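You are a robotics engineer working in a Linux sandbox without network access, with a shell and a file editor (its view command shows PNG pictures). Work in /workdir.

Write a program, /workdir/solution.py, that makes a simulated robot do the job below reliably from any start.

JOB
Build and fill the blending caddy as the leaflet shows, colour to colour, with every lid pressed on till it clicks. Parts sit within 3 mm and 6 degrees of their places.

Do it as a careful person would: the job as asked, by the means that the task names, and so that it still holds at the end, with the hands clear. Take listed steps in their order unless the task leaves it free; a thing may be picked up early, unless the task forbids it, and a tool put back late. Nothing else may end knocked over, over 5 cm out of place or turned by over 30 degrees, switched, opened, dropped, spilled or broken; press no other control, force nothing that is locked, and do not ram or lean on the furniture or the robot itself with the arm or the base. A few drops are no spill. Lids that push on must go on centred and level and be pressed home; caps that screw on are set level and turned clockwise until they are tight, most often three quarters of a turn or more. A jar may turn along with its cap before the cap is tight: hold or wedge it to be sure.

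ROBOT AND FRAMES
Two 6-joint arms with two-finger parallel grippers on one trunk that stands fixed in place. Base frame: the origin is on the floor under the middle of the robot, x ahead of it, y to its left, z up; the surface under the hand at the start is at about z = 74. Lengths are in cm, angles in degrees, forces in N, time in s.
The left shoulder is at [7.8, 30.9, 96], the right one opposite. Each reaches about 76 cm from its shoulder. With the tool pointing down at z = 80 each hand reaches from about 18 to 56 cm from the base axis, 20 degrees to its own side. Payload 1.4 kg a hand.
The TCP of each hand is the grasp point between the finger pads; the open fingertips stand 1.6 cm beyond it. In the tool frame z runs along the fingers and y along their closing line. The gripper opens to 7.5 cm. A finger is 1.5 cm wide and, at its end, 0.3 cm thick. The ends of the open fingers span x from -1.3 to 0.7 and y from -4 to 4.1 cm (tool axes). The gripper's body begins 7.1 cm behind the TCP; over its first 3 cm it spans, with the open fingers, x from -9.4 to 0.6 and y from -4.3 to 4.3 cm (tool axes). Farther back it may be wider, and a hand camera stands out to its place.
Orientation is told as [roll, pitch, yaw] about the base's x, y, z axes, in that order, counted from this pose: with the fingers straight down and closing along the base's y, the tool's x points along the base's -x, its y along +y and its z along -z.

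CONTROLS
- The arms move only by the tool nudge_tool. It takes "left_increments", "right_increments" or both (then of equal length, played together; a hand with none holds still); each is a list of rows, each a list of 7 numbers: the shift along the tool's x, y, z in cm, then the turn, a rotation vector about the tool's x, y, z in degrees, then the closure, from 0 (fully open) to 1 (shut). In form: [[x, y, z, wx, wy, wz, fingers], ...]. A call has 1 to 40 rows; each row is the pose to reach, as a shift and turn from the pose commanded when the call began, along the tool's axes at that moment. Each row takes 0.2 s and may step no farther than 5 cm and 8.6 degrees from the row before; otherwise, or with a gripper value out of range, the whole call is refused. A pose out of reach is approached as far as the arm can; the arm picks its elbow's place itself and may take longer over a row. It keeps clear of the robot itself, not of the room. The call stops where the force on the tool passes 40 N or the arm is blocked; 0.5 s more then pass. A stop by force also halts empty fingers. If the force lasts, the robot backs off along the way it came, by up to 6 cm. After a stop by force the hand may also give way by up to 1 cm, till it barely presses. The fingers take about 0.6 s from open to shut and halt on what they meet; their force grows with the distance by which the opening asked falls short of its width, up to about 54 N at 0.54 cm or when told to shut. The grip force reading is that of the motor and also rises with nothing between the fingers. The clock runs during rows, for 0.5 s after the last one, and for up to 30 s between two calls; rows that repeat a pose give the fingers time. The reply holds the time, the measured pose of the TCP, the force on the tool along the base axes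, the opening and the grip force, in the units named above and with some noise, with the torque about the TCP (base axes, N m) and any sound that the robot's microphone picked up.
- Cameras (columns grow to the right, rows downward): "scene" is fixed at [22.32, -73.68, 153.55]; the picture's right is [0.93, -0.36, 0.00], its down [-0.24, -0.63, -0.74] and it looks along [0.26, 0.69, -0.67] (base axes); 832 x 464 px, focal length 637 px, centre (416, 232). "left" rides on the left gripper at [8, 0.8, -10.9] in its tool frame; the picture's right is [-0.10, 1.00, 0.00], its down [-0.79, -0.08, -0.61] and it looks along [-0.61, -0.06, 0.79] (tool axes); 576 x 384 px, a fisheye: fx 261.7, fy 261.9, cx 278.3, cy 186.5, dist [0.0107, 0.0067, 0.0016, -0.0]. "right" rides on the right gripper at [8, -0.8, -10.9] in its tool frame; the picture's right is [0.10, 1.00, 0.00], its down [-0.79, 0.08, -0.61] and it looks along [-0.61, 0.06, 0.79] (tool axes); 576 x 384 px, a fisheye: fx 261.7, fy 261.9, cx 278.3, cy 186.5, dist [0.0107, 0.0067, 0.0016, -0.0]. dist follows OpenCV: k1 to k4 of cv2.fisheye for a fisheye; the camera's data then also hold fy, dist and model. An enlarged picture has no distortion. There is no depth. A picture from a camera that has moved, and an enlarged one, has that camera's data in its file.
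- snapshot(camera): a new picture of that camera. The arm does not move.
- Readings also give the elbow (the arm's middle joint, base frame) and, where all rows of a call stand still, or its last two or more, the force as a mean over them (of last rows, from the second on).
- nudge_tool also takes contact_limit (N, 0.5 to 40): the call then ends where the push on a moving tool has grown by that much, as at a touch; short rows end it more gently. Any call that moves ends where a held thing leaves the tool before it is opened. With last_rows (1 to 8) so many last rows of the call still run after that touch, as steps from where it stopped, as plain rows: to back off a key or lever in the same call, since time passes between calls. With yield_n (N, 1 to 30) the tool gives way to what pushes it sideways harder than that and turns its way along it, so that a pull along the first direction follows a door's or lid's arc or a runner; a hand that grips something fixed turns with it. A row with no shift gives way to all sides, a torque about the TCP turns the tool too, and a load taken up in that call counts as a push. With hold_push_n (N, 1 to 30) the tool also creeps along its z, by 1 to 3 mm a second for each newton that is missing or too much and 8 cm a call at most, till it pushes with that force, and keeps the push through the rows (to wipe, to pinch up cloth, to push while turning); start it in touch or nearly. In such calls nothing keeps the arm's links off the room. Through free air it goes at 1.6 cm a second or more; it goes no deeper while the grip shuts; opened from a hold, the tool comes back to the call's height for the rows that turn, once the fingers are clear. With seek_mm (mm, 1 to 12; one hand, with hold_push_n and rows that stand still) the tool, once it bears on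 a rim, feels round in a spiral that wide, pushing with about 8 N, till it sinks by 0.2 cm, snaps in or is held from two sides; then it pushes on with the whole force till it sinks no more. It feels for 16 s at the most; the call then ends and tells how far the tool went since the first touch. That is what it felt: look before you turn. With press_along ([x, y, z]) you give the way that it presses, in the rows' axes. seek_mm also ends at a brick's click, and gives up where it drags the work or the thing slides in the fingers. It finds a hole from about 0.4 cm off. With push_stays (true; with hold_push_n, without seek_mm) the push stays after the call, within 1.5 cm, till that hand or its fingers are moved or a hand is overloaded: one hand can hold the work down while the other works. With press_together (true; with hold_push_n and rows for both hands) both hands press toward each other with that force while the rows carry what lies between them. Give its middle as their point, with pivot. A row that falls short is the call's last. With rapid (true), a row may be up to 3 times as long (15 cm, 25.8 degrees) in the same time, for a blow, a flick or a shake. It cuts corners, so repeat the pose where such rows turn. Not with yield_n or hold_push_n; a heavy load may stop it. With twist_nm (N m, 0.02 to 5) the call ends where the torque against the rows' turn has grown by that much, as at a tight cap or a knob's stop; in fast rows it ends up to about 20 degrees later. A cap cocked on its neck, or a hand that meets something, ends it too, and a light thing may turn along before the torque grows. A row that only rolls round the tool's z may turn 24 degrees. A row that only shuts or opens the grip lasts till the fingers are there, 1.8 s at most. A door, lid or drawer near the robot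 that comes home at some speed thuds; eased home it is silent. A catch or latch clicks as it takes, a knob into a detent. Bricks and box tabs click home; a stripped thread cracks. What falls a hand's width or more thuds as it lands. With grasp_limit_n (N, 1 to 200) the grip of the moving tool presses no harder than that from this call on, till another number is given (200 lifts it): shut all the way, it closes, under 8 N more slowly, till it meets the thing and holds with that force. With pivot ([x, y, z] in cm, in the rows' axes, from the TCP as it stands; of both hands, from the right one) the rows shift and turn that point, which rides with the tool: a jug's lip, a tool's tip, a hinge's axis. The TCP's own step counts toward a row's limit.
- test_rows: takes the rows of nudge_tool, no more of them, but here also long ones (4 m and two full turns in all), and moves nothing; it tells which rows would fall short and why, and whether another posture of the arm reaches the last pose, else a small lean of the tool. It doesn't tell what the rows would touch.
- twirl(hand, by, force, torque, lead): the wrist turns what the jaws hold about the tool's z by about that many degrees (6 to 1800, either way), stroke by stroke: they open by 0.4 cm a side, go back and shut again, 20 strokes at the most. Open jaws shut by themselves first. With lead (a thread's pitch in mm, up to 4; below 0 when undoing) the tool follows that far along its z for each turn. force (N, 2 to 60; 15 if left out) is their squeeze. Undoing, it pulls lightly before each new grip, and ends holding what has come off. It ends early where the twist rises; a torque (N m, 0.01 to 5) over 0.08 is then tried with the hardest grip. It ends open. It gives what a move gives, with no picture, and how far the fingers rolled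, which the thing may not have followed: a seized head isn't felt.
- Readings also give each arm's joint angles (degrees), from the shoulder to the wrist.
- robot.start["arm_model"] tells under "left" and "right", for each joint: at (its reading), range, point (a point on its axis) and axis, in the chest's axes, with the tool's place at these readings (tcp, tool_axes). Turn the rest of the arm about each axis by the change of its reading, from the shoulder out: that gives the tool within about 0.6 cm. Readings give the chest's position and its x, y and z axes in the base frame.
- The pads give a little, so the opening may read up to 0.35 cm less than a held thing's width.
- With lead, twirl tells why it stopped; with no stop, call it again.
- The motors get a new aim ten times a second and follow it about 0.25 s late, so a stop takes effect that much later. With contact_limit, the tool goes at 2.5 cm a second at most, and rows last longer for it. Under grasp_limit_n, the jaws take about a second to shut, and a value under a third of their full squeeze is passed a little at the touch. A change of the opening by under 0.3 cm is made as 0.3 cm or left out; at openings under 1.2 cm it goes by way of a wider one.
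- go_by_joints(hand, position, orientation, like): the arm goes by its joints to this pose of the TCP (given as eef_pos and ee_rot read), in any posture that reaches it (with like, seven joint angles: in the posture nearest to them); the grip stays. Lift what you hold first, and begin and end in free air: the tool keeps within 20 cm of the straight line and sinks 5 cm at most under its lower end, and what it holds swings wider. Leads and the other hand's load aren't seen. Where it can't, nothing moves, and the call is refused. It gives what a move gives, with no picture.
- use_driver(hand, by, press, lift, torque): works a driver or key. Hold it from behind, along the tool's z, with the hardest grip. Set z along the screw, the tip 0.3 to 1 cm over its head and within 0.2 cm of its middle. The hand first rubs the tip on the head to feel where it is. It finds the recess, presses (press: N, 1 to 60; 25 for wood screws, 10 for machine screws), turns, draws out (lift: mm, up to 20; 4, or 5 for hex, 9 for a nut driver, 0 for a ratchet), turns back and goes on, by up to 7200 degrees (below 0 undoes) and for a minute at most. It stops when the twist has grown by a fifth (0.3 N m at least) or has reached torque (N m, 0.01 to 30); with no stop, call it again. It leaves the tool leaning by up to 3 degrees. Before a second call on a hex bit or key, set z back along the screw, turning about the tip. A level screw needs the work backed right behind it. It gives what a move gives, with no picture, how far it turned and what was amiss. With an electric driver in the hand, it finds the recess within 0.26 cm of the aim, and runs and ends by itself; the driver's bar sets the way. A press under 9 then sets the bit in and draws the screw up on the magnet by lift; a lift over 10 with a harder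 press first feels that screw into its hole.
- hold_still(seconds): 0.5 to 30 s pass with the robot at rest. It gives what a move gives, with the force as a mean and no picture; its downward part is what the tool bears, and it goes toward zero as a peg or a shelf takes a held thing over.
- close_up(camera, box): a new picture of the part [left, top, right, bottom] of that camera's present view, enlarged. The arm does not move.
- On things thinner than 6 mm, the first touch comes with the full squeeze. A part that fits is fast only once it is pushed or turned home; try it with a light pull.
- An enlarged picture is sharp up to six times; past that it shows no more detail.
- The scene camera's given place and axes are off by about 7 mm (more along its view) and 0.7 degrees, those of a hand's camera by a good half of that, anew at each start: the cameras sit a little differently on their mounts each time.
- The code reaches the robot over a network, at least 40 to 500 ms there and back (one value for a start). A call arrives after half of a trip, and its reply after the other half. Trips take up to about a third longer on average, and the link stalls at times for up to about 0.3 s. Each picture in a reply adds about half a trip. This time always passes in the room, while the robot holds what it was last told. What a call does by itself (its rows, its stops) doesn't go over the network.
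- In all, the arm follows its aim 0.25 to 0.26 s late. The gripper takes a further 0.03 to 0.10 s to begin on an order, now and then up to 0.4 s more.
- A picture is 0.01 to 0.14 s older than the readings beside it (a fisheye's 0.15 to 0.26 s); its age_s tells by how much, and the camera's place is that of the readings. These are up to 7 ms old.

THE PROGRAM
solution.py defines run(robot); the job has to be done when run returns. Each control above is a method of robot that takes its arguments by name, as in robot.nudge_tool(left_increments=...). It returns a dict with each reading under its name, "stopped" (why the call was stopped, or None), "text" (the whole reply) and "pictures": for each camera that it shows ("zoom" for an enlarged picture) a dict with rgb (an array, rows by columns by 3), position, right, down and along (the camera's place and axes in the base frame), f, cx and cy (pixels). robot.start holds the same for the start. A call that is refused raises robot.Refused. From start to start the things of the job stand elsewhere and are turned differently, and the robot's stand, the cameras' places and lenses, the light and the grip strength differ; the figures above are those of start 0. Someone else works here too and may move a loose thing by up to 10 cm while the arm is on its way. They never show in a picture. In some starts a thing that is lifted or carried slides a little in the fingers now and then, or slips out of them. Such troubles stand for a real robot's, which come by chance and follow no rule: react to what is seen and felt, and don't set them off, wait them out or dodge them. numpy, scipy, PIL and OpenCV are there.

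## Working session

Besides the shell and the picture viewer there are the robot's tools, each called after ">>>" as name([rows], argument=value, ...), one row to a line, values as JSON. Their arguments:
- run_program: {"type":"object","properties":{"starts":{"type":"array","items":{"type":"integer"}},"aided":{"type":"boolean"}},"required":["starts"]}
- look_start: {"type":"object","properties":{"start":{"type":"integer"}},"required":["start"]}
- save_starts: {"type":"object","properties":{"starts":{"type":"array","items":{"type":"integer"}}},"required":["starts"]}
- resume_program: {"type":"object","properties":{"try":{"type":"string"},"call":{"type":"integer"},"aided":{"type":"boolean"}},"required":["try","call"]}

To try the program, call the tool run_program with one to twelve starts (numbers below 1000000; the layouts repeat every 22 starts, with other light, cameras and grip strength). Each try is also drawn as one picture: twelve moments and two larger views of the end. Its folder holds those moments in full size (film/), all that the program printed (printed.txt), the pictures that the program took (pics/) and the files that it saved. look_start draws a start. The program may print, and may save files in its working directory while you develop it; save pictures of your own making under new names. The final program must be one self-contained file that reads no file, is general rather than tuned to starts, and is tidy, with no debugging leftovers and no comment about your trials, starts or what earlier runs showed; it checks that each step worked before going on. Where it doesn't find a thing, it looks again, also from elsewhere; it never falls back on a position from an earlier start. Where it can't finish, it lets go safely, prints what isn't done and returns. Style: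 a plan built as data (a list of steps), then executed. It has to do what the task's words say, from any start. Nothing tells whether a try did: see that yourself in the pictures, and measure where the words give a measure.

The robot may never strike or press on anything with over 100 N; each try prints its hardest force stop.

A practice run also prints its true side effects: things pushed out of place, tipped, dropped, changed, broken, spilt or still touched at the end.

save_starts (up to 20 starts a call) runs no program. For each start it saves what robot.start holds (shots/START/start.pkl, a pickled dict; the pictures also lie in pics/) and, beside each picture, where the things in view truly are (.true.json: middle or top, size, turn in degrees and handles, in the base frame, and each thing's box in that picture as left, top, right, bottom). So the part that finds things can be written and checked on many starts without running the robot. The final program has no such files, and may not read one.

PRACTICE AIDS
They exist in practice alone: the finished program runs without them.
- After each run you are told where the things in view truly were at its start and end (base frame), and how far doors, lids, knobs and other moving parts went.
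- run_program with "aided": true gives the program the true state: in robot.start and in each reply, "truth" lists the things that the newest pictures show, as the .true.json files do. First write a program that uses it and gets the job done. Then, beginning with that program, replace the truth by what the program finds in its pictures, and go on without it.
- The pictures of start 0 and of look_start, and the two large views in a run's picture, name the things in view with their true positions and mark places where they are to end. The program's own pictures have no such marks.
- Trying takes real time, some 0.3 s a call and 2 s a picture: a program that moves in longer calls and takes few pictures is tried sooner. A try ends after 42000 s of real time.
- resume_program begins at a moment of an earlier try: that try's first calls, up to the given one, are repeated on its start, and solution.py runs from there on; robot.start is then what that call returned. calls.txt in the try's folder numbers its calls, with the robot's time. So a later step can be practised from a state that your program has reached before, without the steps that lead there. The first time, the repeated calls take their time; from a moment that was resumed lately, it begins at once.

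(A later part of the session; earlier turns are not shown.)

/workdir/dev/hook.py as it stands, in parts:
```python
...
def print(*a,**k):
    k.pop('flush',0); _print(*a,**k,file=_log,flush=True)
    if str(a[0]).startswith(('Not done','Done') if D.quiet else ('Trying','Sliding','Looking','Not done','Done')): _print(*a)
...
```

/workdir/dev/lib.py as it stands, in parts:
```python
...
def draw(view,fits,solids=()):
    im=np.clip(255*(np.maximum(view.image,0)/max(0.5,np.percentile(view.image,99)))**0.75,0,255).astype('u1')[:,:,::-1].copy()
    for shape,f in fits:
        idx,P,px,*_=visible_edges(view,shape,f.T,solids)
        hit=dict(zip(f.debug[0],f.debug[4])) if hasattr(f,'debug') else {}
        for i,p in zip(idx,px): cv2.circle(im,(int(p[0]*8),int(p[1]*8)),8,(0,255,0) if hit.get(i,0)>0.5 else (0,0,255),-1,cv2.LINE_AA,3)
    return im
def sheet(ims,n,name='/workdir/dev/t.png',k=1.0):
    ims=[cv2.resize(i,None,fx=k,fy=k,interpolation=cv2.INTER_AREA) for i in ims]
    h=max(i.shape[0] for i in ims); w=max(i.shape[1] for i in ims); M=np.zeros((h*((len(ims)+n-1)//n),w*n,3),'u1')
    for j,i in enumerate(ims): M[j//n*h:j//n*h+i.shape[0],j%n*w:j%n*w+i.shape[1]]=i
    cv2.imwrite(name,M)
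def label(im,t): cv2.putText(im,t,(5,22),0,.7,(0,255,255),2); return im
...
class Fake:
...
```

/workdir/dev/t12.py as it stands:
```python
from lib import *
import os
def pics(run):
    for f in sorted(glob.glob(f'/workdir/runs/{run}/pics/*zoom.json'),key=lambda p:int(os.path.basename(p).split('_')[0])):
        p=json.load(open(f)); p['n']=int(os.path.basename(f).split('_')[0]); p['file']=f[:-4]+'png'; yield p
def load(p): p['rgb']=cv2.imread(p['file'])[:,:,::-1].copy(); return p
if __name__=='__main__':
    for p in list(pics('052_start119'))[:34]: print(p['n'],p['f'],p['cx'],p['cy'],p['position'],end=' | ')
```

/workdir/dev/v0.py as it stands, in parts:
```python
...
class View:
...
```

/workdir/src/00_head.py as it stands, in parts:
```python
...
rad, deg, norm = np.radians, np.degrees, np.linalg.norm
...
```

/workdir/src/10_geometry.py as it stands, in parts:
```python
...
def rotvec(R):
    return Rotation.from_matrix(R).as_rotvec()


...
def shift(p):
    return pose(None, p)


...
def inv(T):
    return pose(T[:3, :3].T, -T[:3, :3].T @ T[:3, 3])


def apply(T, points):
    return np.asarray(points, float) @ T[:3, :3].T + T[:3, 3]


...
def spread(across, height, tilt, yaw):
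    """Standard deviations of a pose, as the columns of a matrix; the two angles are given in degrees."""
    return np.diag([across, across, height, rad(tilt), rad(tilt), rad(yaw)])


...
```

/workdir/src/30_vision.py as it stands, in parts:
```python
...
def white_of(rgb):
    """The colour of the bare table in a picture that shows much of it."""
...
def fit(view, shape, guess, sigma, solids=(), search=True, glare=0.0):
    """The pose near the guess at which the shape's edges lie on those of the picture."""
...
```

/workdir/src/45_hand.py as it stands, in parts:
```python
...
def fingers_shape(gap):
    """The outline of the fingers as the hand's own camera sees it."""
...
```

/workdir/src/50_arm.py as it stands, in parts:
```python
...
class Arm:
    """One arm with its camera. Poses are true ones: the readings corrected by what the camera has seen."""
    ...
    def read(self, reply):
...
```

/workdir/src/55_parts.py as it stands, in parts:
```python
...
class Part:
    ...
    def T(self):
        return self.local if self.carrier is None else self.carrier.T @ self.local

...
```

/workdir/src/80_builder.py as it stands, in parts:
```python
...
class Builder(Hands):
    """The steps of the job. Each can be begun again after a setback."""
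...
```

```bash
cd /workdir && cat src/50_arm.py && cat runs/052_start119/printed.txt
```

```text
# ---------------------------------------------------------------- the arms

REST = rad([35, 0, 100, 70, 0, 0])
STIFFNESS = np.array([400, 400, 450, 27, 27, 27])  # N m per radian


class Arm:
    """One arm with its camera. Poses are true ones: the readings corrected by what the camera has seen."""

    def __init__(self, robot, side):
        self.robot, self.side = robot, side
        self.sign = 1 if side == "left" else -1
        self.root = np.add(robot.start["arm_model"][side]["point"][0], robot.start["chest position"])
        self.root[2] += robot.start["arm_model"][side]["point"][1][2] - robot.start["arm_model"][side]["point"][0][2]
        self.lens = robot.start["pictures"][side]
        self.offsets, self.mount, self.mount_share, self.white = np.zeros(6), np.eye(4), 0.0, None
        self.closure, self.heard = 0.0, ""
        self.read(robot.start)
        self.camera = inv(self.as_read) @ camera_pose(self.lens)
        self.aim = self.q.copy()

    def read(self, reply):
        self.reply = reply
        angles = reply[self.side + "_ee_rot"]
        self.as_read = pose(Rotation.from_euler("xyz", angles, degrees=True).as_matrix() @ DOWN,
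                            reply[self.side + "_eef_pos"])
        self.q = solve(self.root, self.as_read)
        self.gap = reply[self.side + "_finger_gap"]
        self.force = np.array(reply.get(self.side + "_mean force", reply[self.side + "_wrist_force"]))
        self.heard += "".join(line for line in reply["text"].splitlines() if line.startswith("heard"))

    def pose_at(self, q):
        return chain(self.root, q + self.offsets)[0]

    @property
    def T(self):
        return self.pose_at(self.q)

    def joints(self, T):
        return solve(self.root, T) - self.offsets

    def posture(self, q):
        """A posture that is told for the left arm, mirrored for the right one."""
        return q * (self.sign, 1, 1, 1, self.sign, self.sign)

    def play(self, path, **options):
        """Sends joint aims, one for each row."""
        for first in range(0, len(path), 40):
            back = inv(chain(self.root, self.aim)[0])
            steps = [back @ chain(self.root, q)[0] for q in path[first:first + 40]]
            rows = [[*map(float, np.r_[S[:3, 3], deg(rotvec(S[:3, :3])), self.closure])] for S in steps]
            try:
                reply = self.robot.nudge_tool(**{self.side + "_increments": rows}, **options)
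            except self.robot.Refused as refusal:
                raise Trouble(f"a move was refused: {refusal}") from None
            self.read(reply)
            self.aim = np.array(path[first:first + 40][-1])
            if reply["stopped"] or "out of reach" in reply["text"]:
                self.aim = self.q.copy()
                raise Trouble(reply["stopped"] or "a pose is out of reach")

    def ramp(self, start, end, pace):
        """Rows from one posture to another, eased at both ends; pace is the longest step in cm.

        Shoulder and elbow trail their aims unevenly, so their shares of a step count even where they cancel.
        """
        poses = [chain(self.root, q)[0] for q in np.linspace(start, end, 9)]
        steps = 8 * np.array([between(a, b) for a, b in zip(poses, poses[1:])])
        way = max(norm(steps[:, :3], axis=1).max(), np.abs(end - start)[1:3] @ (50, 30))
        length = max(way / pace, norm(steps[:, 3:], axis=1).max() / rad(7.5))
        speeds = np.minimum(1, 0.25 * (1 + np.minimum(*[np.arange(int(length) + 4)[::k] for k in (1, -1)])))
        return list(start + np.outer(np.cumsum(speeds) / speeds.sum(), end - start))

    def swing(self, postures, pace=3.5, rest=2):
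        path = []
        for q in postures:
            path += self.ramp(path[-1] if path else self.aim, q, pace)
        self.play(path + path[-1:] * rest)

    def glide(self, T, pace=0.8, rest=3, lead=1.0, **options):
        """A straight move, which keeps this much of the lead that the aim has over the joints."""
        start, step, ahead = self.T, between(self.T, T), self.aim - self.q
        count = int(max(norm(step[:3]) / pace, norm(step[3:]) / rad(4), abs(1 - lead) * norm(ahead) / rad(4))) + 1
        path = [self.joints(moved(start, step * t)) + ahead * (1 + (lead - 1) * t)
                for t in np.arange(1, count + 1) / count]
        self.play(path + path[-1:] * rest, **options)

    def settle(self, T, point, tolerance, tries=4):
        """Works off what friction leaves, until a point of the tool is that close to where T has it."""
        for _ in range(tries):
            step = between(self.T @ shift(point), T @ shift(point))
            if norm(step * (1, 1, 0.5, 3, 3, 3)) < tolerance:
                break
            aim = self.aim + 0.8 * (self.joints(T) - self.q)
            if np.abs(aim - self.q).max() > rad(10):
                raise Trouble("the arm does not follow its aim")
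            self.play([aim] * 3)

    def approach(self, T, point, tolerance, tries=4, lead=1.0):
        """A short and exact move among the things, which ends at any touch."""
        if apart(self.T, T) > 8:
            raise Trouble("the hand is too far from where it is to go")
        self.glide(T, lead=lead, contact_limit=22)
        self.settle(T, point, tolerance, tries)

    def open_to(self, gap):
        self.closure = float(np.clip(1 - gap / OPEN, 0, 1))
        self.play([self.aim] * 4)

    def grip(self, width, squeeze):
        self.closure = 1.0
        self.play([self.aim] * 7, grasp_limit_n=squeeze)
        if not -0.4 < self.gap - width < 0.3:
            raise Trouble(f"the fingers stopped at {self.gap:.1f} cm instead of {width:.1f}")

    def torques(self, q, force):
        """What the joints bear, in N m, while the fingertips exert this force."""
        lever = 1.6 * self.pose_at(q)[:3, 2]
        return jacobian(self.root, q).T @ np.r_[force, np.cross(lever, force)] / 100

    def look(self, points):
        """An enlarged picture from the hand's camera that holds these points."""
        rays = unit(apply(inv(self.T @ self.mount @ self.camera), np.atleast_2d(points)))
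        pixels = unit(rays[:, :2]) * np.arccos(rays[:, 2:]) * self.lens["f"] + (self.lens["cx"], self.lens["cy"])
        size = np.array(self.lens["rgb"].shape[1::-1])
        low, high = np.clip(pixels.min(0), 0, size), np.clip(pixels.max(0), 0, size)
        half = np.clip((high - low).max() / 2 + 8, 48, 170)
        middle = np.clip((low + high) / 2, half, size - half)
        return self.enlarge(np.r_[middle - half, middle + half])

    def enlarge(self, box):
        picture = self.robot.close_up(camera=self.side, box=[int(round(edge)) for edge in box])["pictures"]["zoom"]
        if self.white is None:
            self.white = white_of(picture["rgb"])
        view = View(picture, self.white)
        view.q, view.gap, view.held_at = self.q.copy(), self.gap, inv(self.as_read) @ camera_pose(picture)
        return self.place(view)

    def place(self, view):
        """Puts the view's camera where the present calibration says that it was."""
        tool = self.pose_at(view.q)
        view.T = tool @ self.mount @ view.held_at
        view.eye, view.covers = view.T[:3, 3], placed(hand_shape(round(view.gap, 1)).solids, tool)
        return view


Trying to find the parts: the fingers are not seen clearly.
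Sliding the base: stopped in row 6 (left hand): the force on the tool changed by as much as was asked; the commanded pose now lies on the row's line, as far along as the tool got.
Trying to set the pink ink cube in its pocket: the pink cube is not seen in the hand.
Trying to set the pink ink cube in its pocket: the pink cube is not seen in the hand.
Trying to set the pink ink cube in its pocket: stopped in row 4 (left hand): the force on the tool changed by as much as was asked; the commanded pose now lies on the row's line, as far along as the tool got.
Trying to set the orange ink cube in its pocket: the orange cube is not seen in the hand.
Trying to set the orange ink cube in its pocket: the orange cube has shifted in the hand.
Trying to set the orange ink cube in its pocket: stopped in row 3 (left hand): the force on the tool changed by as much as was asked; the commanded pose now lies on the row's line, as far along as the tool got.
Trying to set the orange ink cube in its pocket: the orange cube has shifted in the hand.
Trying to set the yellow ink cube in its pocket: the yellow cube has shifted in the hand.
Trying to set the yellow ink cube in its pocket: the yellow cube is not seen in the hand.
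Trying to set the yellow ink cube in its pocket: there is no clear way for the arm.
Trying to set the teal ink cube in its pocket: the teal cube is not seen in the hand.
Trying to set the teal ink cube in its pocket: the teal cube is not seen in the hand.
Trying to set the teal ink cube in its pocket: the teal cube has shifted in the hand.
Trying to set the teal ink cube in its pocket: the teal cube has shifted in the hand.
Trying to set the teal ink cube in its pocket: stopped in row 7 (left hand): the force on the tool changed by as much as was asked; the commanded pose now lies on the row's line, as far along as the tool got.
Trying to set the purple ink cube in its pocket: the purple cube is not seen in the hand.
Trying to set the purple ink cube in its pocket: the purple cube has shifted in the hand.
Trying to set the purple ink cube in its pocket: the purple cube has shifted in the hand.
Trying to press the pink lid on: the pink lid is not seen in the hand.
Trying to press the pink lid on: the pink lid is not seen in the hand.
Trying to press the pink lid on: stopped in row 6 (left hand): the force on the tool changed by as much as was asked; the commanded pose now lies on the row's line, as far along as the tool got.
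Trying to press the pink lid on: the pink lid is not seen in the hand.
Trying to press the pink lid on: stopped in row 4 (left hand): the force on the tool changed by as much as was asked; the commanded pose now lies on the row's line, as far along as the tool got.
Trying to press the orange lid on: the orange lid has shifted in the hand.
Trying to press the orange lid on: the orange lid sits awry.
Trying to press the orange lid on: the orange lid is not where it was.
Trying to press the orange lid on: stopped in row 4 (left hand): the force on the tool changed by as much as was asked; the commanded pose now lies on the row's line, as far along as the tool got.
Trying to press the orange lid on: the fingers stopped at 1.1 cm instead of 3.3.
Trying to press the orange lid on: the orange lid is not where it was.
Trying to press the orange lid on: stopped in row 7 (right hand): the force on the tool changed by as much as was asked; the commanded pose now lies on the row's line, as far along as the tool got.
Trying to press the orange lid on: the orange lid lay where it could not be gripped.
Trying to press the orange lid on: stopped in row 3 (left hand): the force on the tool passed its limit at 43 N (the readings are from after the stop); the commanded pose is now the measured one.
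Trying to press the orange lid on: stopped in row 3 (left hand): the force on the tool passed its limit at 41 N (the readings are from after the stop); the commanded pose is now the measured one.
Trying to press the orange lid on: the orange lid has not clicked.
Trying to press the orange lid on: stopped in row 3 (left hand): the force on the tool passed its limit at 41 N (the readings are from after the stop); the commanded pose is now the measured one.
Not done: press the orange lid on; press the yellow lid on; press the teal lid on; press the purple lid on; stand the first upright in its slot; stand the second upright in its slot; look the lids and uprights over; lay the rail on the uprights; hang the pink blender in the rail; hang the orange blender in the rail; hang the yellow blender in the rail; hang the teal blender in the rail; hang the purple blender in the rail; look the caddy over
```

```bash
cd /workdir && sed -n 200,400p src/75_hands.py && cat src/90_plan.py
```

```text
        if not best.good(0.8, 20):
            wide = arm.look(part.surroundings(4))
            other = max((tried(wide, raised(turned(before, closing * rad(swing), pads), -slide), 0.5, 8)
                         for swing in range(-90, 91, 15) for slide in (0, 1.2)), key=merit)
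            if merit(other) > merit(tried(wide, best.T, 0.15, 2)) + 0.05:
                best = other
        if best.good(0.62, 20):
            part.put(nearest_turn(part.kind, best.T, before), arm)
        if apart(before, part.T) > 1.5:
            raise Trouble(f"the {part.name} has shifted in the hand")
        return best.good(0.62, 20)

    def see_loose(self, view, part):
        """Fits a loose part to a near view; says whether it is there."""
        solids = self.scene.blockers([part])
        sigma = spread(0.5, 0.3, 4 if part.kind in (CUBE, LID) else 1.2, 2 if part.kind is RAIL else 6)
        best = fit(view, part.shape, part.T, sigma, solids)
        if not best.good(0.7 if part.kind in (BLENDER, UPRIGHT) else 0.85):
            best = max(best, self.scene.recognise(part, view, part.middle, 3.5), key=evidence)
        if part.kind is UPRIGHT and tilt_of(best.T) > 0.5:
            end_for_end = fit(view, part.shape, best.T @ pose(DOWN, Z * SHOULDER_HEIGHT), 0.5 * sigma, solids, False)
            best = end_for_end if evidence(end_for_end) > evidence(best) + 10 else best
        if best.good(0.62, 45):
            part.put(nearest_turn(part.kind, fit(view, part.shape, best.T, 0.5 * sigma, solids, False).T, part.T))
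        return best.good(0.62, 45)

    def see_neighbours(self, view, part):
        for other in self.scene.loose([part]):
            if other.kind is not RAIL and norm(other.middle - part.middle) < 9 and view.shows(other.middle)[0]:
                found = fit(view, other.shape, other.T, spread(0.6, 0.3, 3, 6), self.scene.blockers([other]))
                if found.good(0.8, 40):
                    other.put(found.T)

    def shows_seated(self, view, part):
        """Whether what is to be seen of a part on the caddy lies where it should."""
        held = [solid for load in map(self.load, self.arms) if load for solid in placed(load.shape.solids, load.T)]
        found = fit(view, part.shape, part.T, spread(0.08, 0.08, 1, 1), self.scene.blockers([part]) + held)
        return found.good(0.6, 10)

    def see_seated(self, view, part):
        """Fits a part that has been set on the caddy; gives the fit and how far it is from its seat."""
        self.see_caddy(view, False, [part])
        solids, seat = self.scene.blockers([part]), self.base.T @ self.scene.seat_of(part)
        steps = hinged(np.eye(3), part.T[:3, 3] - part.middle)
        found = fit(view, part.shape, part.T, steps @ spread(0.12, 0.15, 1.5, 1.5), solids, glare=0.2)
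        if not found.good(0.85):
            loose = fit(view, part.shape, part.T, steps @ spread(0.3, 0.4, 6, 4), solids, glare=0.2)
            found = loose if loose.share > found.share + 0.1 else found
        found.T = nearest_turn(part.kind, found.T, seat)
        return found, between(seat, found.T) * (1, 1, 1, 1, 1, part.kind is not BLENDER)


# ---------------------------------------------------------------- the plan

@dataclass(frozen=True)
class Step:
    words: str
    action: object
    arguments: tuple = ()
    tries: int = 12


PLAN = [
    Step("find the parts", Builder.survey, tries=3),
    Step("draw the base within reach", Builder.draw_base, tries=2),
    *[Step(f"set the {colour} ink cube in its pocket", Builder.add, (f"{colour} cube",)) for colour in COLOURS],
    *[Step(f"press the {colour} lid on", Builder.add, (f"{colour} lid",)) for colour in COLOURS],
    *[Step(f"stand the {nth} upright in its slot", Builder.add, (f"{nth} upright",)) for nth in ("first", "second")],
    Step("look the lids and uprights over", Builder.check_caddy),
    Step("lay the rail on the uprights", Builder.add, ("rail",)),
    *[Step(f"hang the {colour} blender in the rail", Builder.add, (f"{colour} blender",)) for colour in COLOURS],
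    Step("look the caddy over", Builder.check_caddy),
]
LAST_STEP = Step("take the hands clear", Builder.stand_clear, tries=4)


def perform(builder, step):
    """Tries a step until it has worked; says whether it has."""
    for setbacks in range(step.tries):
        builder.setbacks = setbacks
        try:
            step.action(builder, *step.arguments)
            return True
        except (Trouble, builder.robot.Refused, ValueError) as trouble:
            print(f"Trying to {step.words}: {trouble}.")
            builder.back_off()
    return False


def run(robot):
    builder, left = Builder(robot), list(PLAN)
    while left and perform(builder, left[0]):
        left.pop(0)
    if not perform(builder, LAST_STEP):
        left.append(LAST_STEP)
    print("Not done: " + "; ".join(step.words for step in left) if left else "Done: the caddy is built and filled.")
```

```bash
cd /workdir/dev && cat > t13.py <<'EOF'
from t12 import *
st0=pickle.load(open('/workdir/shots/0/start.pkl','rb'))
B=Builder(Fake(st0)); A={a.side:a for a in B.arms}
def fingerviews(run):
    out=[];white={}
    for p in pics(run):
        if p['n']>80: break
        side='left' if p['position'][1]>0 else 'right'
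        out.append(p)
    return out
if __name__=='__main__':
    run=sys.argv[1]
    for p in fingerviews(run): print(p['n'],round(p['f'],1),p['cx'],p['cy'],p['position'])
    print(open(f'/workdir/runs/{run}/calls.txt').read()[:3000])
EOF
python t13.py 052_start119 | cut -c1-200 | head -90
```

```text
5 311.8 288.5 395.5 [22.83, 38.71, 113.11]
8 311.8 288.5 395.5 [35.27, 35.95, 108.47]
10 311.8 288.5 395.5 [34.98, 22.41, 108.29]
11 697.8 288.7 283.0 [34.98, 22.41, 108.29]
14 311.8 288.5 395.5 [28.86, 10.5, 108.32]
15 697.8 288.7 283.0 [28.86, 10.5, 108.32]
17 311.8 288.5 395.5 [23.5, 19.95, 112.15]
18 697.8 288.7 283.0 [23.5, 19.95, 112.15]
22 311.8 288.5 395.5 [22.55, -38.71, 113.44]
25 311.8 288.5 395.5 [34.85, -35.97, 108.66]
27 311.8 288.5 395.5 [34.73, -22.71, 108.67]
28 697.8 288.7 283.0 [34.73, -22.7, 108.67]
31 311.8 288.5 395.5 [28.52, -10.67, 108.85]
33 311.8 288.5 395.5 [23.16, -20.13, 112.47]
42 311.8 288.5 395.5 [22.65, 37.5, 113.15]
45 311.8 288.5 395.5 [34.33, 40.36, 107.61]
47 311.8 288.5 395.5 [35.61, 26.15, 108.0]
48 697.8 288.7 283.0 [35.61, 26.15, 108.0]
51 311.8 288.5 395.5 [27.99, 9.25, 107.35]
52 697.8 288.7 283.0 [27.99, 9.25, 107.35]
54 311.8 288.5 395.5 [24.69, 20.29, 111.72]
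55 697.8 288.7 283.0 [24.69, 20.29, 111.72]
59 311.8 288.5 395.5 [22.69, -40.13, 113.13]
62 311.8 288.5 395.5 [34.88, -37.97, 109.43]
64 311.8 288.5 395.5 [34.73, -23.8, 108.81]
67 311.8 288.5 395.5 [25.54, -7.55, 108.52]
69 311.8 288.5 395.5 [24.25, -22.64, 112.23]
76 306.6 281.3 325.7 [48.8, 11.54, 86.21]
1 2.7 s nudge_tool
2 5.3 s nudge_tool
3 8.2 s nudge_tool
4 8.3 s close_up
5 11.8 s nudge_tool
6 12.0 s close_up
7 15.1 s nudge_tool
8 15.2 s close_up
9 15.3 s close_up
10 18.4 s nudge_tool
11 18.6 s close_up
12 18.7 s close_up
13 22.2 s nudge_tool
14 22.3 s close_up
15 22.5 s close_up
16 26.2 s nudge_tool
17 29.1 s nudge_tool
18 29.2 s close_up
19 32.7 s nudge_tool
20 32.8 s close_up
21 35.9 s nudge_tool
22 36.0 s close_up
23 36.1 s close_up
24 39.2 s nudge_tool
25 39.4 s close_up
26 42.8 s nudge_tool
27 42.9 s close_up
28 46.6 s nudge_tool
29 48.1 s nudge_tool
30 49.5 s nudge_tool
31 51.3 s nudge_tool
32 53.1 s nudge_tool
33 55.7 s nudge_tool
34 55.8 s close_up
35 59.5 s nudge_tool
36 59.6 s close_up
37 62.7 s nudge_tool
38 62.8 s close_up
39 63.0 s close_up
40 66.3 s nudge_tool
41 66.5 s close_up
42 66.6 s close_up
43 70.2 s nudge_tool
44 70.3 s close_up
45 70.4 s close_up
46 74.5 s nudge_tool
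47 77.4 s nudge_tool
48 77.5 s close_up
49 81.0 s nudge_tool
50 81.1 s close_up
51 84.2 s nudge_tool
52 84.3 s close_up
53 87.8 s nudge_tool
54 87.9 s close_up
55 91.4 s nudge_tool
56 91.5 s close_up
57 95.2 s nudge_tool
58 121.3 s nudge_tool
59 127.9 s nudge_tool
60 128.1 s close_up
61 130.1 s nudge_tool
62 131.9 s nudge_tool
```

```bash
cd /workdir && ls shots | sort -n | tr '\n' ' '; echo; ls runs/052_start119/pics | head -40 | tr '\n' ' '; echo; for r in runs/0[3-5]*; do n=$(ls $r/pics 2>/dev/null | wc -l); echo -n "$(basename $r):$n "; done; df -h /workdir | tail -1
```

```text
0 1 2 3 4 5 6 7 8 9 10 11 12 13 14 15 16 17 18 19 70 74 82 
000_left.json 000_left.png 000_right.json 000_right.png 000_scene.json 000_scene.png 005_zoom.json 005_zoom.png 008_zoom.json 008_zoom.png 010_zoom.json 010_zoom.png 011_zoom.json 011_zoom.png 014_zoom.json 014_zoom.png 015_zoom.json 015_zoom.png 017_zoom.json 017_zoom.png 018_zoom.json 018_zoom.png 022_zoom.json 022_zoom.png 025_zoom.json 025_zoom.png 027_zoom.json 027_zoom.png 028_zoom.json 028_zoom.png 031_zoom.json 031_zoom.png 033_zoom.json 033_zoom.png 042_zoom.json 042_zoom.png 045_zoom.json 045_zoom.png 047_zoom.json 047_zoom.png 
030_start66:0 030_start69:0 030_start70:0 030_start73:0 030_start74:0 030_start76:0 030_start77:0 030_start78:0 030_start79:0 030_start80:0 030_start81:0 030_start82:0 032_start74:6 033_start74:0 034_start74:80 035_start74:62 036_start45:288 036_start69:284 036_start77:294 036_start82:472 037_start82:4 039_start82:24 040_start82:16 041_start82:28 042_start45:332 042_start69:290 042_start82:284 043_start1:192 043_start3:184 043_start82:182 044_start3:332 044_start82:266 045_start3:326 045_start82:258 046_start3:254 046_start7:266 047_start100:290 047_start101:280 047_start102:288 047_start88:274 047_start90:296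 047_start92:290 047_start93:314 047_start94:282 047_start96:288 047_start97:292 047_start98:292 047_start99:298 048_start103:288 048_start104:292 048_start105:276 048_start106:288 048_start107:290 048_start108:280 048_start109:316 048_start111:290 048_start113:410 048_start117:288 048_start132:276 048_start134:304 049_start113:124 049_start32:82 049_start92:88 049_start99:96 050_start113:120 050_start92:242 050_start96:130 050_start98:124 051_start101:154 051_start113:150 051_start92:178 052_start114:304 052_start115:298 052_start116:288 052_start118:292 052_start119:486 052_start120:284 052_start121:298 052_start122:330 052_start123:296 052_start124:316 052_start135:316 052_start139:314 /dev/vda        252G  7.7G   74G  10% /
```

```bash
cd /workdir/dev && cat > t14.py <<'EOF'
from t12 import *
for s in (0,1,2,3,4,70,74,82):
    st=pickle.load(open(f'/workdir/shots/{s}/start.pkl','rb'))
    for side in ('left','right'):
        a=Arm(Fake(st),side); print(s,side,a.camera[:3,3],deg(rotvec(a.camera[:3,:3])),a.lens['f'],a.lens['cx'],a.lens['cy'])
EOF
python t14.py; cat ../runs/052_start119/pics/000_left.json; echo; cat ../runs/052_start119/pics/011_zoom.json;  cat ../runs/052_start119/pics/010_zoom.json
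```

```text
0 left [  7.939   0.791 -10.922] [-28.484 -31.408  91.756] 261.7 278.3 186.5
0 right [  8.083  -0.887 -10.904] [-30.575 -27.706  81.104] 261.7 278.3 186.5
1 left [  7.993   0.827 -10.932] [-28.486 -31.41   91.831] 261.7 278.3 186.5
1 right [  8.016  -0.89  -10.918] [-30.665 -27.797  81.096] 261.7 278.3 186.5
2 left [  8.008   0.798 -10.962] [-28.569 -31.251  91.699] 261.7 278.3 186.5
2 right [  7.935  -0.731 -10.91 ] [-30.731 -27.636  81.044] 261.7 278.3 186.5
3 left [  8.033   0.78  -10.925] [-28.369 -31.336  91.762] 261.7 278.3 186.5
3 right [  7.908  -0.681 -10.923] [-30.479 -27.763  81.124] 261.7 278.3 186.5
4 left [  8.037   0.749 -10.918] [-28.41  -31.233  91.741] 261.7 278.3 186.5
4 right [  8.057  -0.677 -10.903] [-30.554 -27.61   81.07 ] 261.7 278.3 186.5
70 left [  7.986   0.839 -10.889] [-28.508 -31.426  91.749] 261.7 278.3 186.5
70 right [  8.011  -0.953 -10.921] [-30.631 -27.788  81.069] 261.7 278.3 186.5
74 left [  8.019   0.787 -10.924] [-28.469 -31.237  91.829] 261.7 278.3 186.5
74 right [  7.911  -0.849 -10.911] [-30.578 -27.649  81.126] 261.7 278.3 186.5
82 left [  8.072   0.77  -10.901] [-28.408 -31.419  91.746] 261.7 278.3 186.5
82 right [  7.943  -0.649 -10.898] [-30.517 -27.801  81.079] 261.7 278.3 186.5
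{"position": [22.1, 40.34, 106.81], "right": [0.09, 0.9959, 0.0002], "down": [0.7937, -0.0719, 0.604], "along": [0.6017, -0.0542, -0.7969], "f": 261.7, "cx": 278.3, "cy": 186.5, "fy": 261.9, "dist": [0.0107, 0.0067, 0.0016, -0.0], "model": "fisheye", "age_s": 0.206}
{"position": [34.98, 22.41, 108.29], "right": [0.37, 0.9289, 0.0201], "down": [0.5987, -0.2549, 0.7594], "along": [0.7105, -0.2689, -0.6503], "f": 697.8, "cx": 288.7, "cy": 283.0, "age_s": 0.214}{"position": [34.98, 22.41, 108.29], "right": [0.37, 0.9289, 0.0201], "down": [0.5987, -0.2549, 0.7593], "along": [0.7104, -0.2689, -0.6504], "f": 311.8, "cx": 288.5, "cy": 395.5, "age_s": 0.188}
```

>>> save_starts(starts=[119])

```text
shots/119: start.pkl, pics/000_scene.true.json, pics/000_right.true.json, pics/000_left.true.json
```

```bash
cd /workdir/dev && cat > t15.py <<'EOF'
from t12 import *
st=pickle.load(open('/workdir/shots/119/start.pkl','rb'))
P={p['n']:p for p in pics('052_start119')}
ims=[]
for side,first,ns in (('left',5,(11,15,18,48,52,55)),('right',22,(28,))):
    a=Arm(Fake(st),side); white=white_of(load(P[first])['rgb']); print(side,a.camera[:3,3],deg(rotvec(a.camera[:3,:3])),white)
    for n in ns:
        v=View(load(P[n]),white); v.T=a.camera; v.eye=v.T[:3,3]; sh=fingers_shape(7.5)
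        for sg in ((0.4,0.4,0.25,0.25),(0.6,0.6,0.6,0.6)):
            f=fit(v,sh,np.eye(4),spread(*sg)); print(n,sg,round(f.share,2),round(f.count),f.T[:3,3],deg(rotvec(f.T[:3,:3])))
            if sg[0]==0.4: ims.append(label(draw(v,[(sh,f)]),f'{n} {f.share:.2f}'))
sheet(ims,4,k=0.8)
EOF
python t15.py
```

```text
left [  7.726   0.732 -10.578] [-28.447 -31.399  91.722] [0.967 0.971 0.924]
11 (0.4, 0.4, 0.25, 0.25) 0.51 60 [-0.03   0.109  0.105] [-0.059 -0.06   0.024]
11 (0.6, 0.6, 0.6, 0.6) 0.97 126 [-0.792 -0.346  1.415] [-0.111  0.174 -0.153]
15 (0.4, 0.4, 0.25, 0.25) 0.56 68 [-0.17  -0.559  0.272] [ 0.098 -0.003 -0.14 ]
15 (0.6, 0.6, 0.6, 0.6) 0.95 125 [-0.808 -0.326  1.42 ] [-0.106 -0.098  0.108]
18 (0.4, 0.4, 0.25, 0.25) 0.54 64 [-0.028  0.111  0.099] [-0.071 -0.069  0.027]
18 (0.6, 0.6, 0.6, 0.6) 0.92 119 [-0.79  -0.357  1.427] [-0.078  0.279 -0.262]
48 (0.4, 0.4, 0.25, 0.25) 0.52 61 [-0.025  0.108  0.103] [-0.042 -0.037  0.012]
48 (0.6, 0.6, 0.6, 0.6) 0.98 127 [-0.789 -0.345  1.412] [-0.051  0.238 -0.098]
52 (0.4, 0.4, 0.25, 0.25) 0.59 70 [-0.037  0.112  0.099] [-0.071 -0.056  0.062]
52 (0.6, 0.6, 0.6, 0.6) 0.58 68 [-0.046  0.118  0.109] [-0.134 -0.261  0.15 ]
55 (0.4, 0.4, 0.25, 0.25) 0.52 60 [ 0.207  0.24  -0.285] [-0.038 -0.037  0.009]
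55 (0.6, 0.6, 0.6, 0.6) 0.52 61 [ 0.206  0.243 -0.291] [-0.086 -0.096  0.022]
right [  8.149  -0.807 -10.907] [-30.467 -27.716  81.123] [0.807 0.788 0.736]
28 (0.4, 0.4, 0.25, 0.25) 0.92 109 [ 0.592 -0.364  0.004] [-0.032  0.118 -0.043]
28 (0.6, 0.6, 0.6, 0.6) 0.89 106 [ 0.597 -0.369 -0.001] [-0.11   0.357 -0.162]
```

View /workdir/dev/t.png

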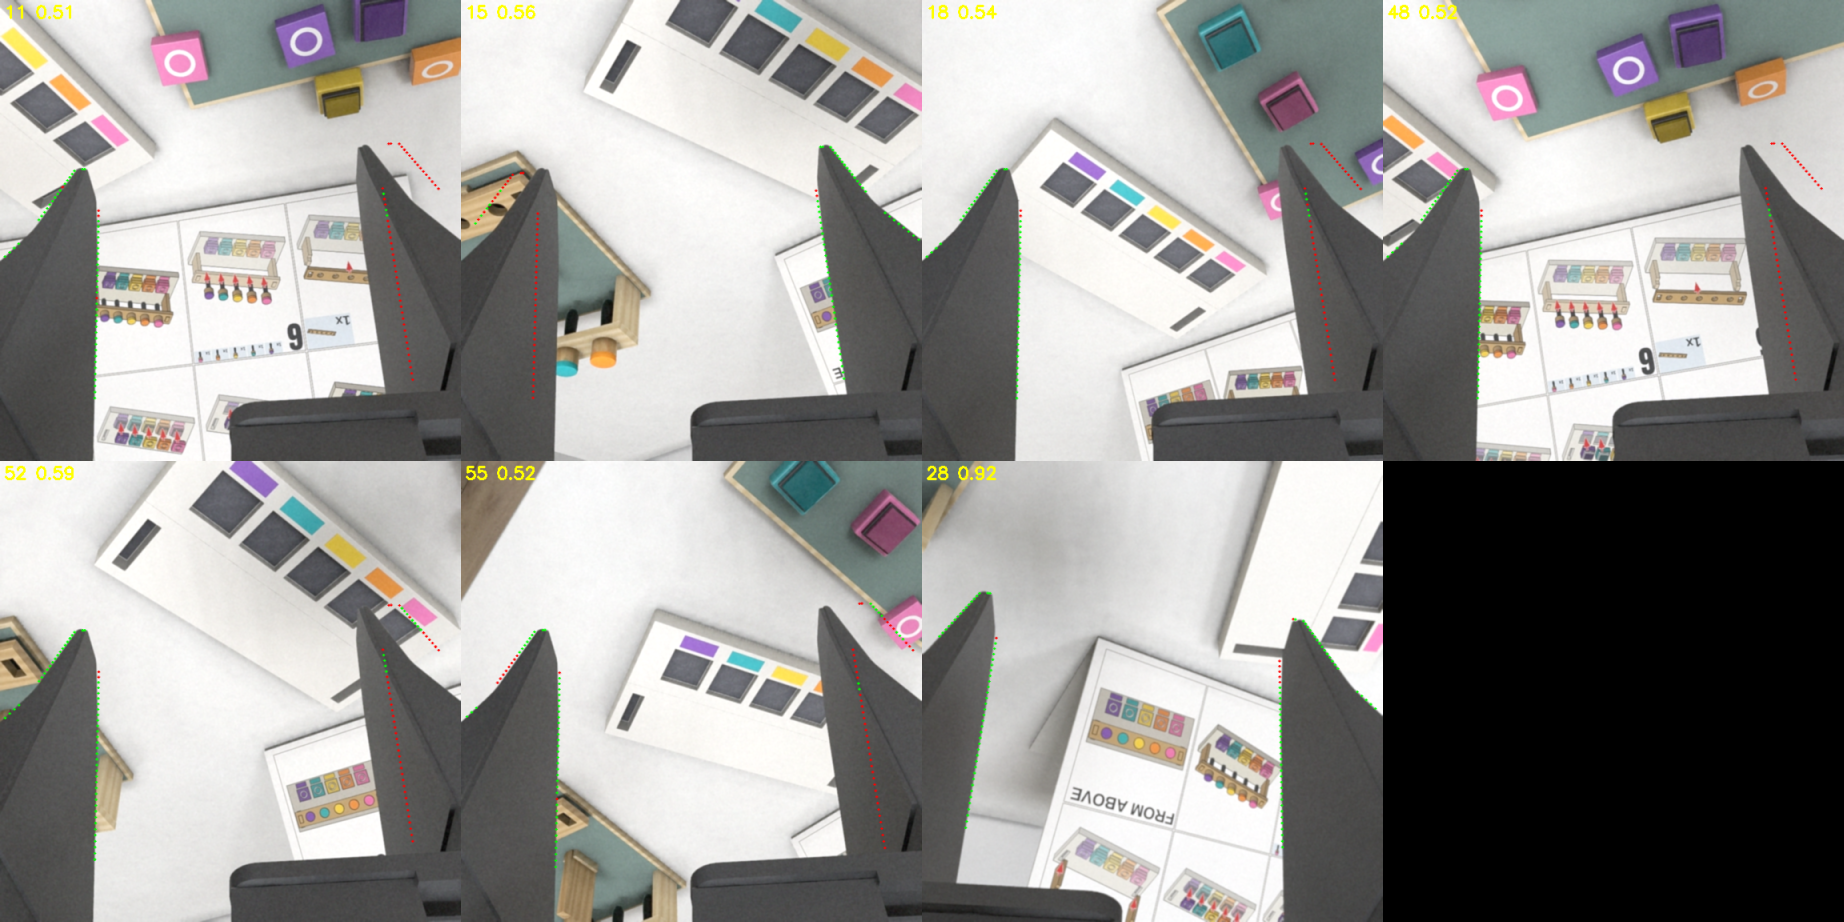

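>>> save_starts(starts=[114,115,116,118,120,121,122,123,124,135,139,103,104,105,106,107,108,109,111,113])

```text
shots/114: start.pkl, pics/000_scene.true.json, pics/000_right.true.json, pics/000_left.true.json
shots/115: start.pkl, pics/000_scene.true.json, pics/000_right.true.json, pics/000_left.true.json
shots/116: start.pkl, pics/000_scene.true.json, pics/000_right.true.json, pics/000_left.true.json
shots/118: start.pkl, pics/000_scene.true.json, pics/000_right.true.json, pics/000_left.true.json
shots/120: start.pkl, pics/000_scene.true.json, pics/000_right.true.json, pics/000_left.true.json
shots/121: start.pkl, pics/000_scene.true.json, pics/000_right.true.json, pics/000_left.true.json
shots/122: start.pkl, pics/000_scene.true.json, pics/000_right.true.json, pics/000_left.true.json
shots/123: start.pkl, pics/000_scene.true.json, pics/000_right.true.json, pics/000_left.true.json
shots/124: start.pkl, pics/000_scene.true.json, pics/000_right.true.json, pics/000_left.true.json
shots/135: start.pkl, pics/000_scene.true.json, pics/000_right.true.json, pics/000_left.true.json
shots/139: start.pkl, pics/000_scene.true.json, pics/000_right.true.json, pics/000_left.true.json
shots/103: start.pkl, pics/000_scene.true.json, pics/000_right.true.json, pics/000_left.true.json
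shots/104: start.pkl, pics/000_scene.true.json, pics/000_right.true.json, pics/000_left.true.json
shots/105: start.pkl, pics/000_scene.true.json, pics/000_right.true.json, pics/000_left.true.json
shots/106: start.pkl, pics/000_scene.true.json, pics/000_right.true.json, pics/000_left.true.json
shots/107: start.pkl, pics/000_scene.true.json, pics/000_right.true.json, pics/000_left.true.json
shots/108: start.pkl, pics/000_scene.true.json, pics/000_right.true.json, pics/000_left.true.json
shots/109: start.pkl, pics/000_scene.true.json, pics/000_right.true.json, pics/000_left.true.json
shots/111: start.pkl, pics/000_scene.true.json, pics/000_right.true.json, pics/000_left.true.json
shots/113: start.pkl, pics/000_scene.true.json, pics/000_right.true.json, pics/000_left.true.json
```

>>> save_starts(starts=[117,132,134,100,101,102,88,90,92,93,94,96,97,98,99])

```text
shots/117: start.pkl, pics/000_scene.true.json, pics/000_right.true.json, pics/000_left.true.json
shots/132: start.pkl, pics/000_scene.true.json, pics/000_right.true.json, pics/000_left.true.json
shots/134: start.pkl, pics/000_scene.true.json, pics/000_right.true.json, pics/000_left.true.json
shots/100: start.pkl, pics/000_scene.true.json, pics/000_right.true.json, pics/000_left.true.json
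shots/101: start.pkl, pics/000_scene.true.json, pics/000_right.true.json, pics/000_left.true.json
shots/102: start.pkl, pics/000_scene.true.json, pics/000_right.true.json, pics/000_left.true.json
shots/88: start.pkl, pics/000_scene.true.json, pics/000_right.true.json, pics/000_left.true.json
shots/90: start.pkl, pics/000_scene.true.json, pics/000_right.true.json, pics/000_left.true.json
shots/92: start.pkl, pics/000_scene.true.json, pics/000_right.true.json, pics/000_left.true.json
shots/93: start.pkl, pics/000_scene.true.json, pics/000_right.true.json, pics/000_left.true.json
shots/94: start.pkl, pics/000_scene.true.json, pics/000_right.true.json, pics/000_left.true.json
shots/96: start.pkl, pics/000_scene.true.json, pics/000_right.true.json, pics/000_left.true.json
shots/97: start.pkl, pics/000_scene.true.json, pics/000_right.true.json, pics/000_left.true.json
shots/98: start.pkl, pics/000_scene.true.json, pics/000_right.true.json, pics/000_left.true.json
shots/99: start.pkl, pics/000_scene.true.json, pics/000_right.true.json, pics/000_left.true.json
```

```bash
cd /workdir/dev && cat > t16.py <<'EOF'
from t12 import *
from multiprocessing import Pool
def cases():
    out=[]
    for d in sorted(glob.glob('/workdir/runs/04[78]_*')+glob.glob('/workdir/runs/052_*')):
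        run=os.path.basename(d); s=int(run.split('start')[1]); P=[p for p in pics(run) if p['n']<72]
        for side,sg in (('left',1),('right',-1)):
            mine=[p for p in P if p['position'][1]*sg>0 and p['position'][2]>104]
            for p in mine:
                if abs(p['f']-697.8)<1 and abs(p['cy']-283)<1: out.append((run,s,side,mine[0],p))
    return out
def view_of(c):
    run,s,side,first,p=c
    a=Arm(Fake(pickle.load(open(f'/workdir/shots/{s}/start.pkl','rb'))),side)
    v=View(load(dict(p)),white_of(load(dict(first))['rgb'])); v.T=a.camera; v.eye=v.T[:3,3]
    return v
def one(c):
    v=view_of(c); sh=fingers_shape(7.5); sg=spread(0.4,0.4,0.25,0.25)
    old=fit(v,sh,np.eye(4),sg)
    fs=[fit(v,sh,shift(v.T[:3,2]*k),sg) for k in (0,-1,1,-2,2)]
    b=max(fs,key=lambda f:f.share)
    return c[1],c[2],c[4]['n'],old.share,b.share,b.T[:3,3]@v.T[:3,:3],norm(old.T[:3,3]-b.T[:3,3]),[round(f.share,2) for f in fs]
if __name__=='__main__':
    R=Pool(4).map(one,cases())
    for r in R:
        if r[3]<0.9 or r[6]>0.05 or abs(r[5][2])>0.9: print(r[0],r[1],r[2],f'{r[3]:.2f} {r[4]:.2f}',r[5],f'{r[6]:.2f}',[float(x) for x in r[7]])
    D={(r[0],r[1]):r[5] for r in sorted(R,key=lambda r:r[4])}
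    X=np.array(list(D.values())); print(len(X),X.mean(0),X.std(0),np.abs(X).max(0))
EOF
nproc; time OMP_NUM_THREADS=1 python t16.py
```

```text
2
100 left 11 0.97 0.99 [-0.376  0.161  0.482] 0.07 [0.97, 0.99, 0.97, 0.51, 0.46]
100 right 26 0.89 0.90 [ 0.038 -0.03  -0.373] 0.02 [0.89, 0.89, 0.88, 0.9, 0.38]
100 right 30 0.89 0.90 [ 0.038 -0.029 -0.369] 0.01 [0.89, 0.89, 0.89, 0.9, 0.41]
100 right 33 0.88 0.89 [ 0.038 -0.039 -0.355] 0.01 [0.88, 0.89, 0.88, 0.89, 0.39]
101 left 11 0.88 0.88 [-0.052  0.117  0.422] 0.00 [0.88, 0.88, 0.88, 0.45, 0.88]
101 right 27 0.97 0.99 [-0.052 -0.089 -0.403] 0.07 [0.97, 0.96, 0.97, 0.99, 0.51]
102 left 11 0.95 0.99 [0.172 0.278 0.445] 0.07 [0.95, 0.99, 0.95, 0.46, 0.92]
92 right 26 0.89 0.89 [-0.424 -0.169  0.102] 0.01 [0.89, 0.89, 0.88, 0.43, 0.41]
92 right 30 0.88 0.88 [-0.422 -0.165  0.1  ] 0.00 [0.88, 0.88, 0.88, 0.47, 0.41]
92 right 33 0.86 0.86 [-0.419 -0.166  0.1  ] 0.00 [0.86, 0.86, 0.86, 0.5, 0.38]
93 left 11 0.89 0.89 [-0.069 -0.209  0.029] 0.00 [0.89, 0.89, 0.89, 0.51, 0.31]
93 left 15 0.89 0.90 [-0.066 -0.212  0.037] 0.00 [0.89, 0.89, 0.9, 0.48, 0.42]
93 left 18 0.88 0.88 [-0.073 -0.208  0.007] 0.03 [0.88, 0.88, 0.88, 0.46, 0.43]
93 right 28 0.88 0.97 [-0.196 -0.071  0.457] 0.08 [0.88, 0.97, 0.88, 0.49, 0.44]
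94 left 11 0.95 0.95 [-0.013 -0.119  1.529] 0.00 [0.95, 0.49, 0.95, 0.46, 0.95]
94 right 26 0.98 0.98 [ 0.043 -0.465  1.194] 0.00 [0.98, 0.54, 0.97, 0.53, 0.94]
96 left 11 0.88 0.89 [-0.2   -0.113 -0.314] 0.02 [0.88, 0.89, 0.41, 0.45, 0.36]
96 left 15 0.86 0.86 [-0.192 -0.114 -0.304] 0.01 [0.86, 0.86, 0.39, 0.52, 0.36]
96 left 18 0.88 0.89 [-0.197 -0.124 -0.303] 0.01 [0.88, 0.89, 0.83, 0.46, 0.33]
96 right 29 0.95 0.97 [ 0.355 -0.475  0.124] 0.09 [0.95, 0.97, 0.95, 0.48, 0.41]
97 left 11 0.86 0.86 [-0.294 -0.379 -0.54 ] 0.00 [0.86, 0.86, 0.85, 0.49, 0.39]
97 left 15 0.86 0.87 [-0.293 -0.375 -0.544] 0.01 [0.86, 0.87, 0.43, 0.87, 0.42]
97 left 18 0.89 0.89 [-0.296 -0.378 -0.536] 0.00 [0.89, 0.89, 0.89, 0.51, 0.46]
98 left 15 0.91 0.96 [-0.062 -0.234 -0.026] 0.09 [0.91, 0.96, 0.85, 0.41, 0.37]
98 left 18 0.90 0.97 [-0.065 -0.236 -0.027] 0.09 [0.9, 0.97, 0.82, 0.49, 0.42]
98 right 28 0.86 0.86 [0.277 0.015 0.115] 0.00 [0.86, 0.58, 0.86, 0.46, 0.42]
98 right 32 0.88 0.88 [0.274 0.008 0.114] 0.00 [0.88, 0.88, 0.88, 0.51, 0.4]
98 right 35 0.82 0.82 [0.278 0.017 0.116] 0.00 [0.82, 0.75, 0.82, 0.46, 0.36]
103 left 11 0.87 0.90 [ 0.18  -0.09  -0.315] 0.02 [0.87, 0.9, 0.81, 0.5, 0.5]
104 left 11 0.85 0.85 [ 0.174 -0.467 -0.548] 0.00 [0.85, 0.85, 0.5, 0.85, 0.46]
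104 left 15 0.83 0.83 [ 0.175 -0.467 -0.549] 0.00 [0.83, 0.83, 0.47, 0.64, 0.36]
104 right 28 0.87 0.87 [ 0.368 -0.149  0.616] 0.00 [0.87, 0.47, 0.86, 0.51, 0.49]
107 right 27 0.92 0.92 [-0.136  0.133  0.939] 0.00 [0.92, 0.49, 0.91, 0.53, 0.88]
108 left 11 0.96 0.98 [-0.199  0.019  0.071] 0.06 [0.96, 0.98, 0.94, 0.45, 0.4]
111 right 26 0.88 0.89 [ 0.004 -0.607  0.241] 0.01 [0.88, 0.89, 0.88, 0.55, 0.45]
111 right 30 0.89 0.89 [ 0.004 -0.612  0.249] 0.00 [0.89, 0.89, 0.88, 0.56, 0.36]
111 right 33 0.81 0.84 [ 0.008 -0.602  0.246] 0.04 [0.81, 0.82, 0.84, 0.54, 0.43]
113 left 11 0.98 0.99 [ 0.17  -0.365  0.374] 0.06 [0.98, 0.99, 0.9, 0.59, 0.34]
113 right 26 0.95 0.95 [-0.148 -0.282  1.162] 0.00 [0.95, 0.47, 0.95, 0.53, 0.95]
117 left 11 0.87 0.89 [-0.003 -0.553 -0.536] 0.04 [0.87, 0.87, 0.37, 0.89, 0.3]
117 left 15 0.87 0.87 [ 0.006 -0.568 -0.494] 0.01 [0.87, 0.87, 0.86, 0.87, 0.42]
117 left 18 0.77 0.79 [-0.008 -0.587 -0.472] 0.01 [0.77, 0.79, 0.77, 0.75, 0.32]
117 right 28 0.89 0.95 [ 0.342 -0.237  0.217] 0.05 [0.89, 0.95, 0.89, 0.44, 0.41]
114 left 11 0.89 0.93 [-0.221  0.243  0.298] 0.02 [0.89, 0.93, 0.89, 0.47, 0.45]
114 right 27 0.87 0.89 [ 0.104 -0.057 -0.733] 0.03 [0.87, 0.88, 0.4, 0.89, 0.37]
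114 right 31 0.86 0.89 [ 0.102 -0.055 -0.732] 0.03 [0.86, 0.86, 0.82, 0.89, 0.36]
114 right 34 0.83 0.87 [ 0.099 -0.068 -0.712] 0.01 [0.83, 0.87, 0.4, 0.52, 0.38]
118 left 11 0.88 0.94 [-0.042  0.055  0.034] 0.05 [0.88, 0.88, 0.89, 0.94, 0.41]
118 left 15 0.87 0.87 [-0.035  0.034  0.096] 0.01 [0.87, 0.87, 0.87, 0.51, 0.37]
118 left 18 0.88 0.88 [-0.032  0.03   0.103] 0.01 [0.88, 0.88, 0.88, 0.51, 0.38]
119 left 11 0.51 0.96 [-0.258 -0.215  1.628] 1.59 [0.51, 0.49, 0.96, 0.5, 0.95]
119 left 15 0.56 0.97 [-0.257 -0.216  1.634] 1.33 [0.56, 0.53, 0.97, 0.51, 0.96]
119 left 18 0.54 0.97 [-0.264 -0.221  1.641] 1.61 [0.54, 0.53, 0.97, 0.54, 0.96]
119 left 48 0.52 0.97 [-0.262 -0.218  1.626] 1.59 [0.52, 0.46, 0.97, 0.53, 0.97]
119 left 52 0.59 0.88 [-0.272 -0.222  1.643] 1.61 [0.59, 0.49, 0.88, 0.57, 0.87]
119 left 55 0.52 0.95 [-0.264 -0.221  1.627] 2.06 [0.52, 0.51, 0.95, 0.55, 0.95]
120 left 11 0.90 0.91 [-0.027 -0.146  0.785] 0.01 [0.9, 0.5, 0.9, 0.51, 0.91]
120 left 15 0.87 0.87 [-0.024 -0.137  0.77 ] 0.01 [0.87, 0.87, 0.87, 0.43, 0.87]
120 left 18 0.86 0.86 [-0.027 -0.143  0.774] 0.00 [0.86, 0.42, 0.86, 0.49, 0.85]
121 right 26 0.81 0.97 [-0.434 -0.228 -0.965] 0.06 [0.81, 0.97, 0.36, 0.97, 0.35]
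121 right 30 0.80 0.93 [-0.425 -0.216 -0.947] 0.06 [0.8, 0.93, 0.39, 0.93, 0.36]
121 right 34 0.90 0.92 [-0.404 -0.199 -1.024] 0.08 [0.9, 0.91, 0.35, 0.92, 0.38]
123 right 26 0.89 0.90 [ 0.095 -0.081  0.085] 0.02 [0.89, 0.9, 0.89, 0.49, 0.45]
139 right 26 0.89 0.98 [0.066 0.179 0.186] 0.10 [0.89, 0.98, 0.85, 0.48, 0.37]
139 right 30 0.89 0.99 [0.065 0.179 0.191] 0.09 [0.89, 0.99, 0.87, 0.48, 0.85]
72 [-0.048 -0.078  0.228] [0.262 0.23  0.484] [1.036 0.797 1.634]
real	0m10.506s
user	0m13.487s
sys	0m0.794s
```

```bash
cd /workdir/dev && cat ed.py && cat final.sh && cat > t17.py <<'EOF'
from t16 import *
def one2(a):
    c,k=a
    v=view_of(c); sh=fingers_shape(7.5); sg=spread(0.4,0.4,0.25,0.25); rng=np.random.default_rng(k)
    def best(v): return max((fit(v,sh,shift(v.T[:3,2]*k),sg) for k in (0,-1,1,-2,2)),key=lambda f:f.share)
    ref=best(v); cam=v.T.copy()
    ang=rng.uniform(0,6.28); lat=rng.uniform(0,1.6); d=np.array([lat*np.cos(ang),lat*np.sin(ang),rng.uniform(-2.4,2.4)])
    # pretend the given camera is off by d from the true one
    true=inv(ref.T)@cam; v.T=true@shift(d); v.eye=v.T[:3,3]
    f=best(v); got=inv(f.T)@v.T
    return lat,d[2],f.share,norm(got[:3,3]-true[:3,3]),norm(apply(got@inv(true),np.zeros(3)))
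if __name__=='__main__':
    C=cases(); R=np.array(Pool(2).map(one2,[(c,k) for k,c in enumerate(C*2)]))
    for lo in (0,0.4,0.8,1.0,1.2,1.4):
        hi={0:0.4,0.4:0.8}.get(lo,lo+0.2); m=(R[:,0]>=lo)&(R[:,0]<hi); acc=R[:,2]>=0.72
        print(lo,hi,m.sum(),'accepted',(m&acc).sum(),'worst accepted err at TCP',R[m&acc,4].max().round(2),'wrong max share',R[m&(R[:,4]>0.25),2].max(initial=0).round(2))
EOF
time OMP_NUM_THREADS=1 python t17.py
```

```text
def sub(f,a,b):
    f=f if '/' in f else __import__('glob').glob(f'/workdir/src/{f}*')[0]
    s=open(f).read(); assert s.count(a)==1,(f,s.count(a),a); open(f,'w').write(s.replace(a,b))
def cut(f,a,b,new):
    f=f if '/' in f else __import__('glob').glob(f'/workdir/src/{f}*')[0]
    s=open(f).read(); assert s.count(a)==1,(f,s.count(a),a); i=s.index(a); j=s.index(b,i+1) if b else len(s); open(f,'w').write(s[:i]+new+s[j:])
#!/bin/bash
cd /workdir; cat src/*.py > solution.py; python -c "import ast;ast.parse(open('solution.py').read())"; md5sum solution.py; wc -l solution.py
0 0.4 49 accepted 49 worst accepted err at TCP 0.09 wrong max share 0.0
0.4 0.8 51 accepted 51 worst accepted err at TCP 0.09 wrong max share 0.0
0.8 1.0 43 accepted 43 worst accepted err at TCP 3.83 wrong max share 0.79
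1.0 1.2 28 accepted 26 worst accepted err at TCP 4.18 wrong max share 0.81
1.2 1.4 33 accepted 26 worst accepted err at TCP 3.27 wrong max share 0.86
1.4 1.5999999999999999 24 accepted 4 worst accepted err at TCP 3.57 wrong max share 0.79
real	0m19.321s
user	0m36.033s
sys	0m1.197s
```

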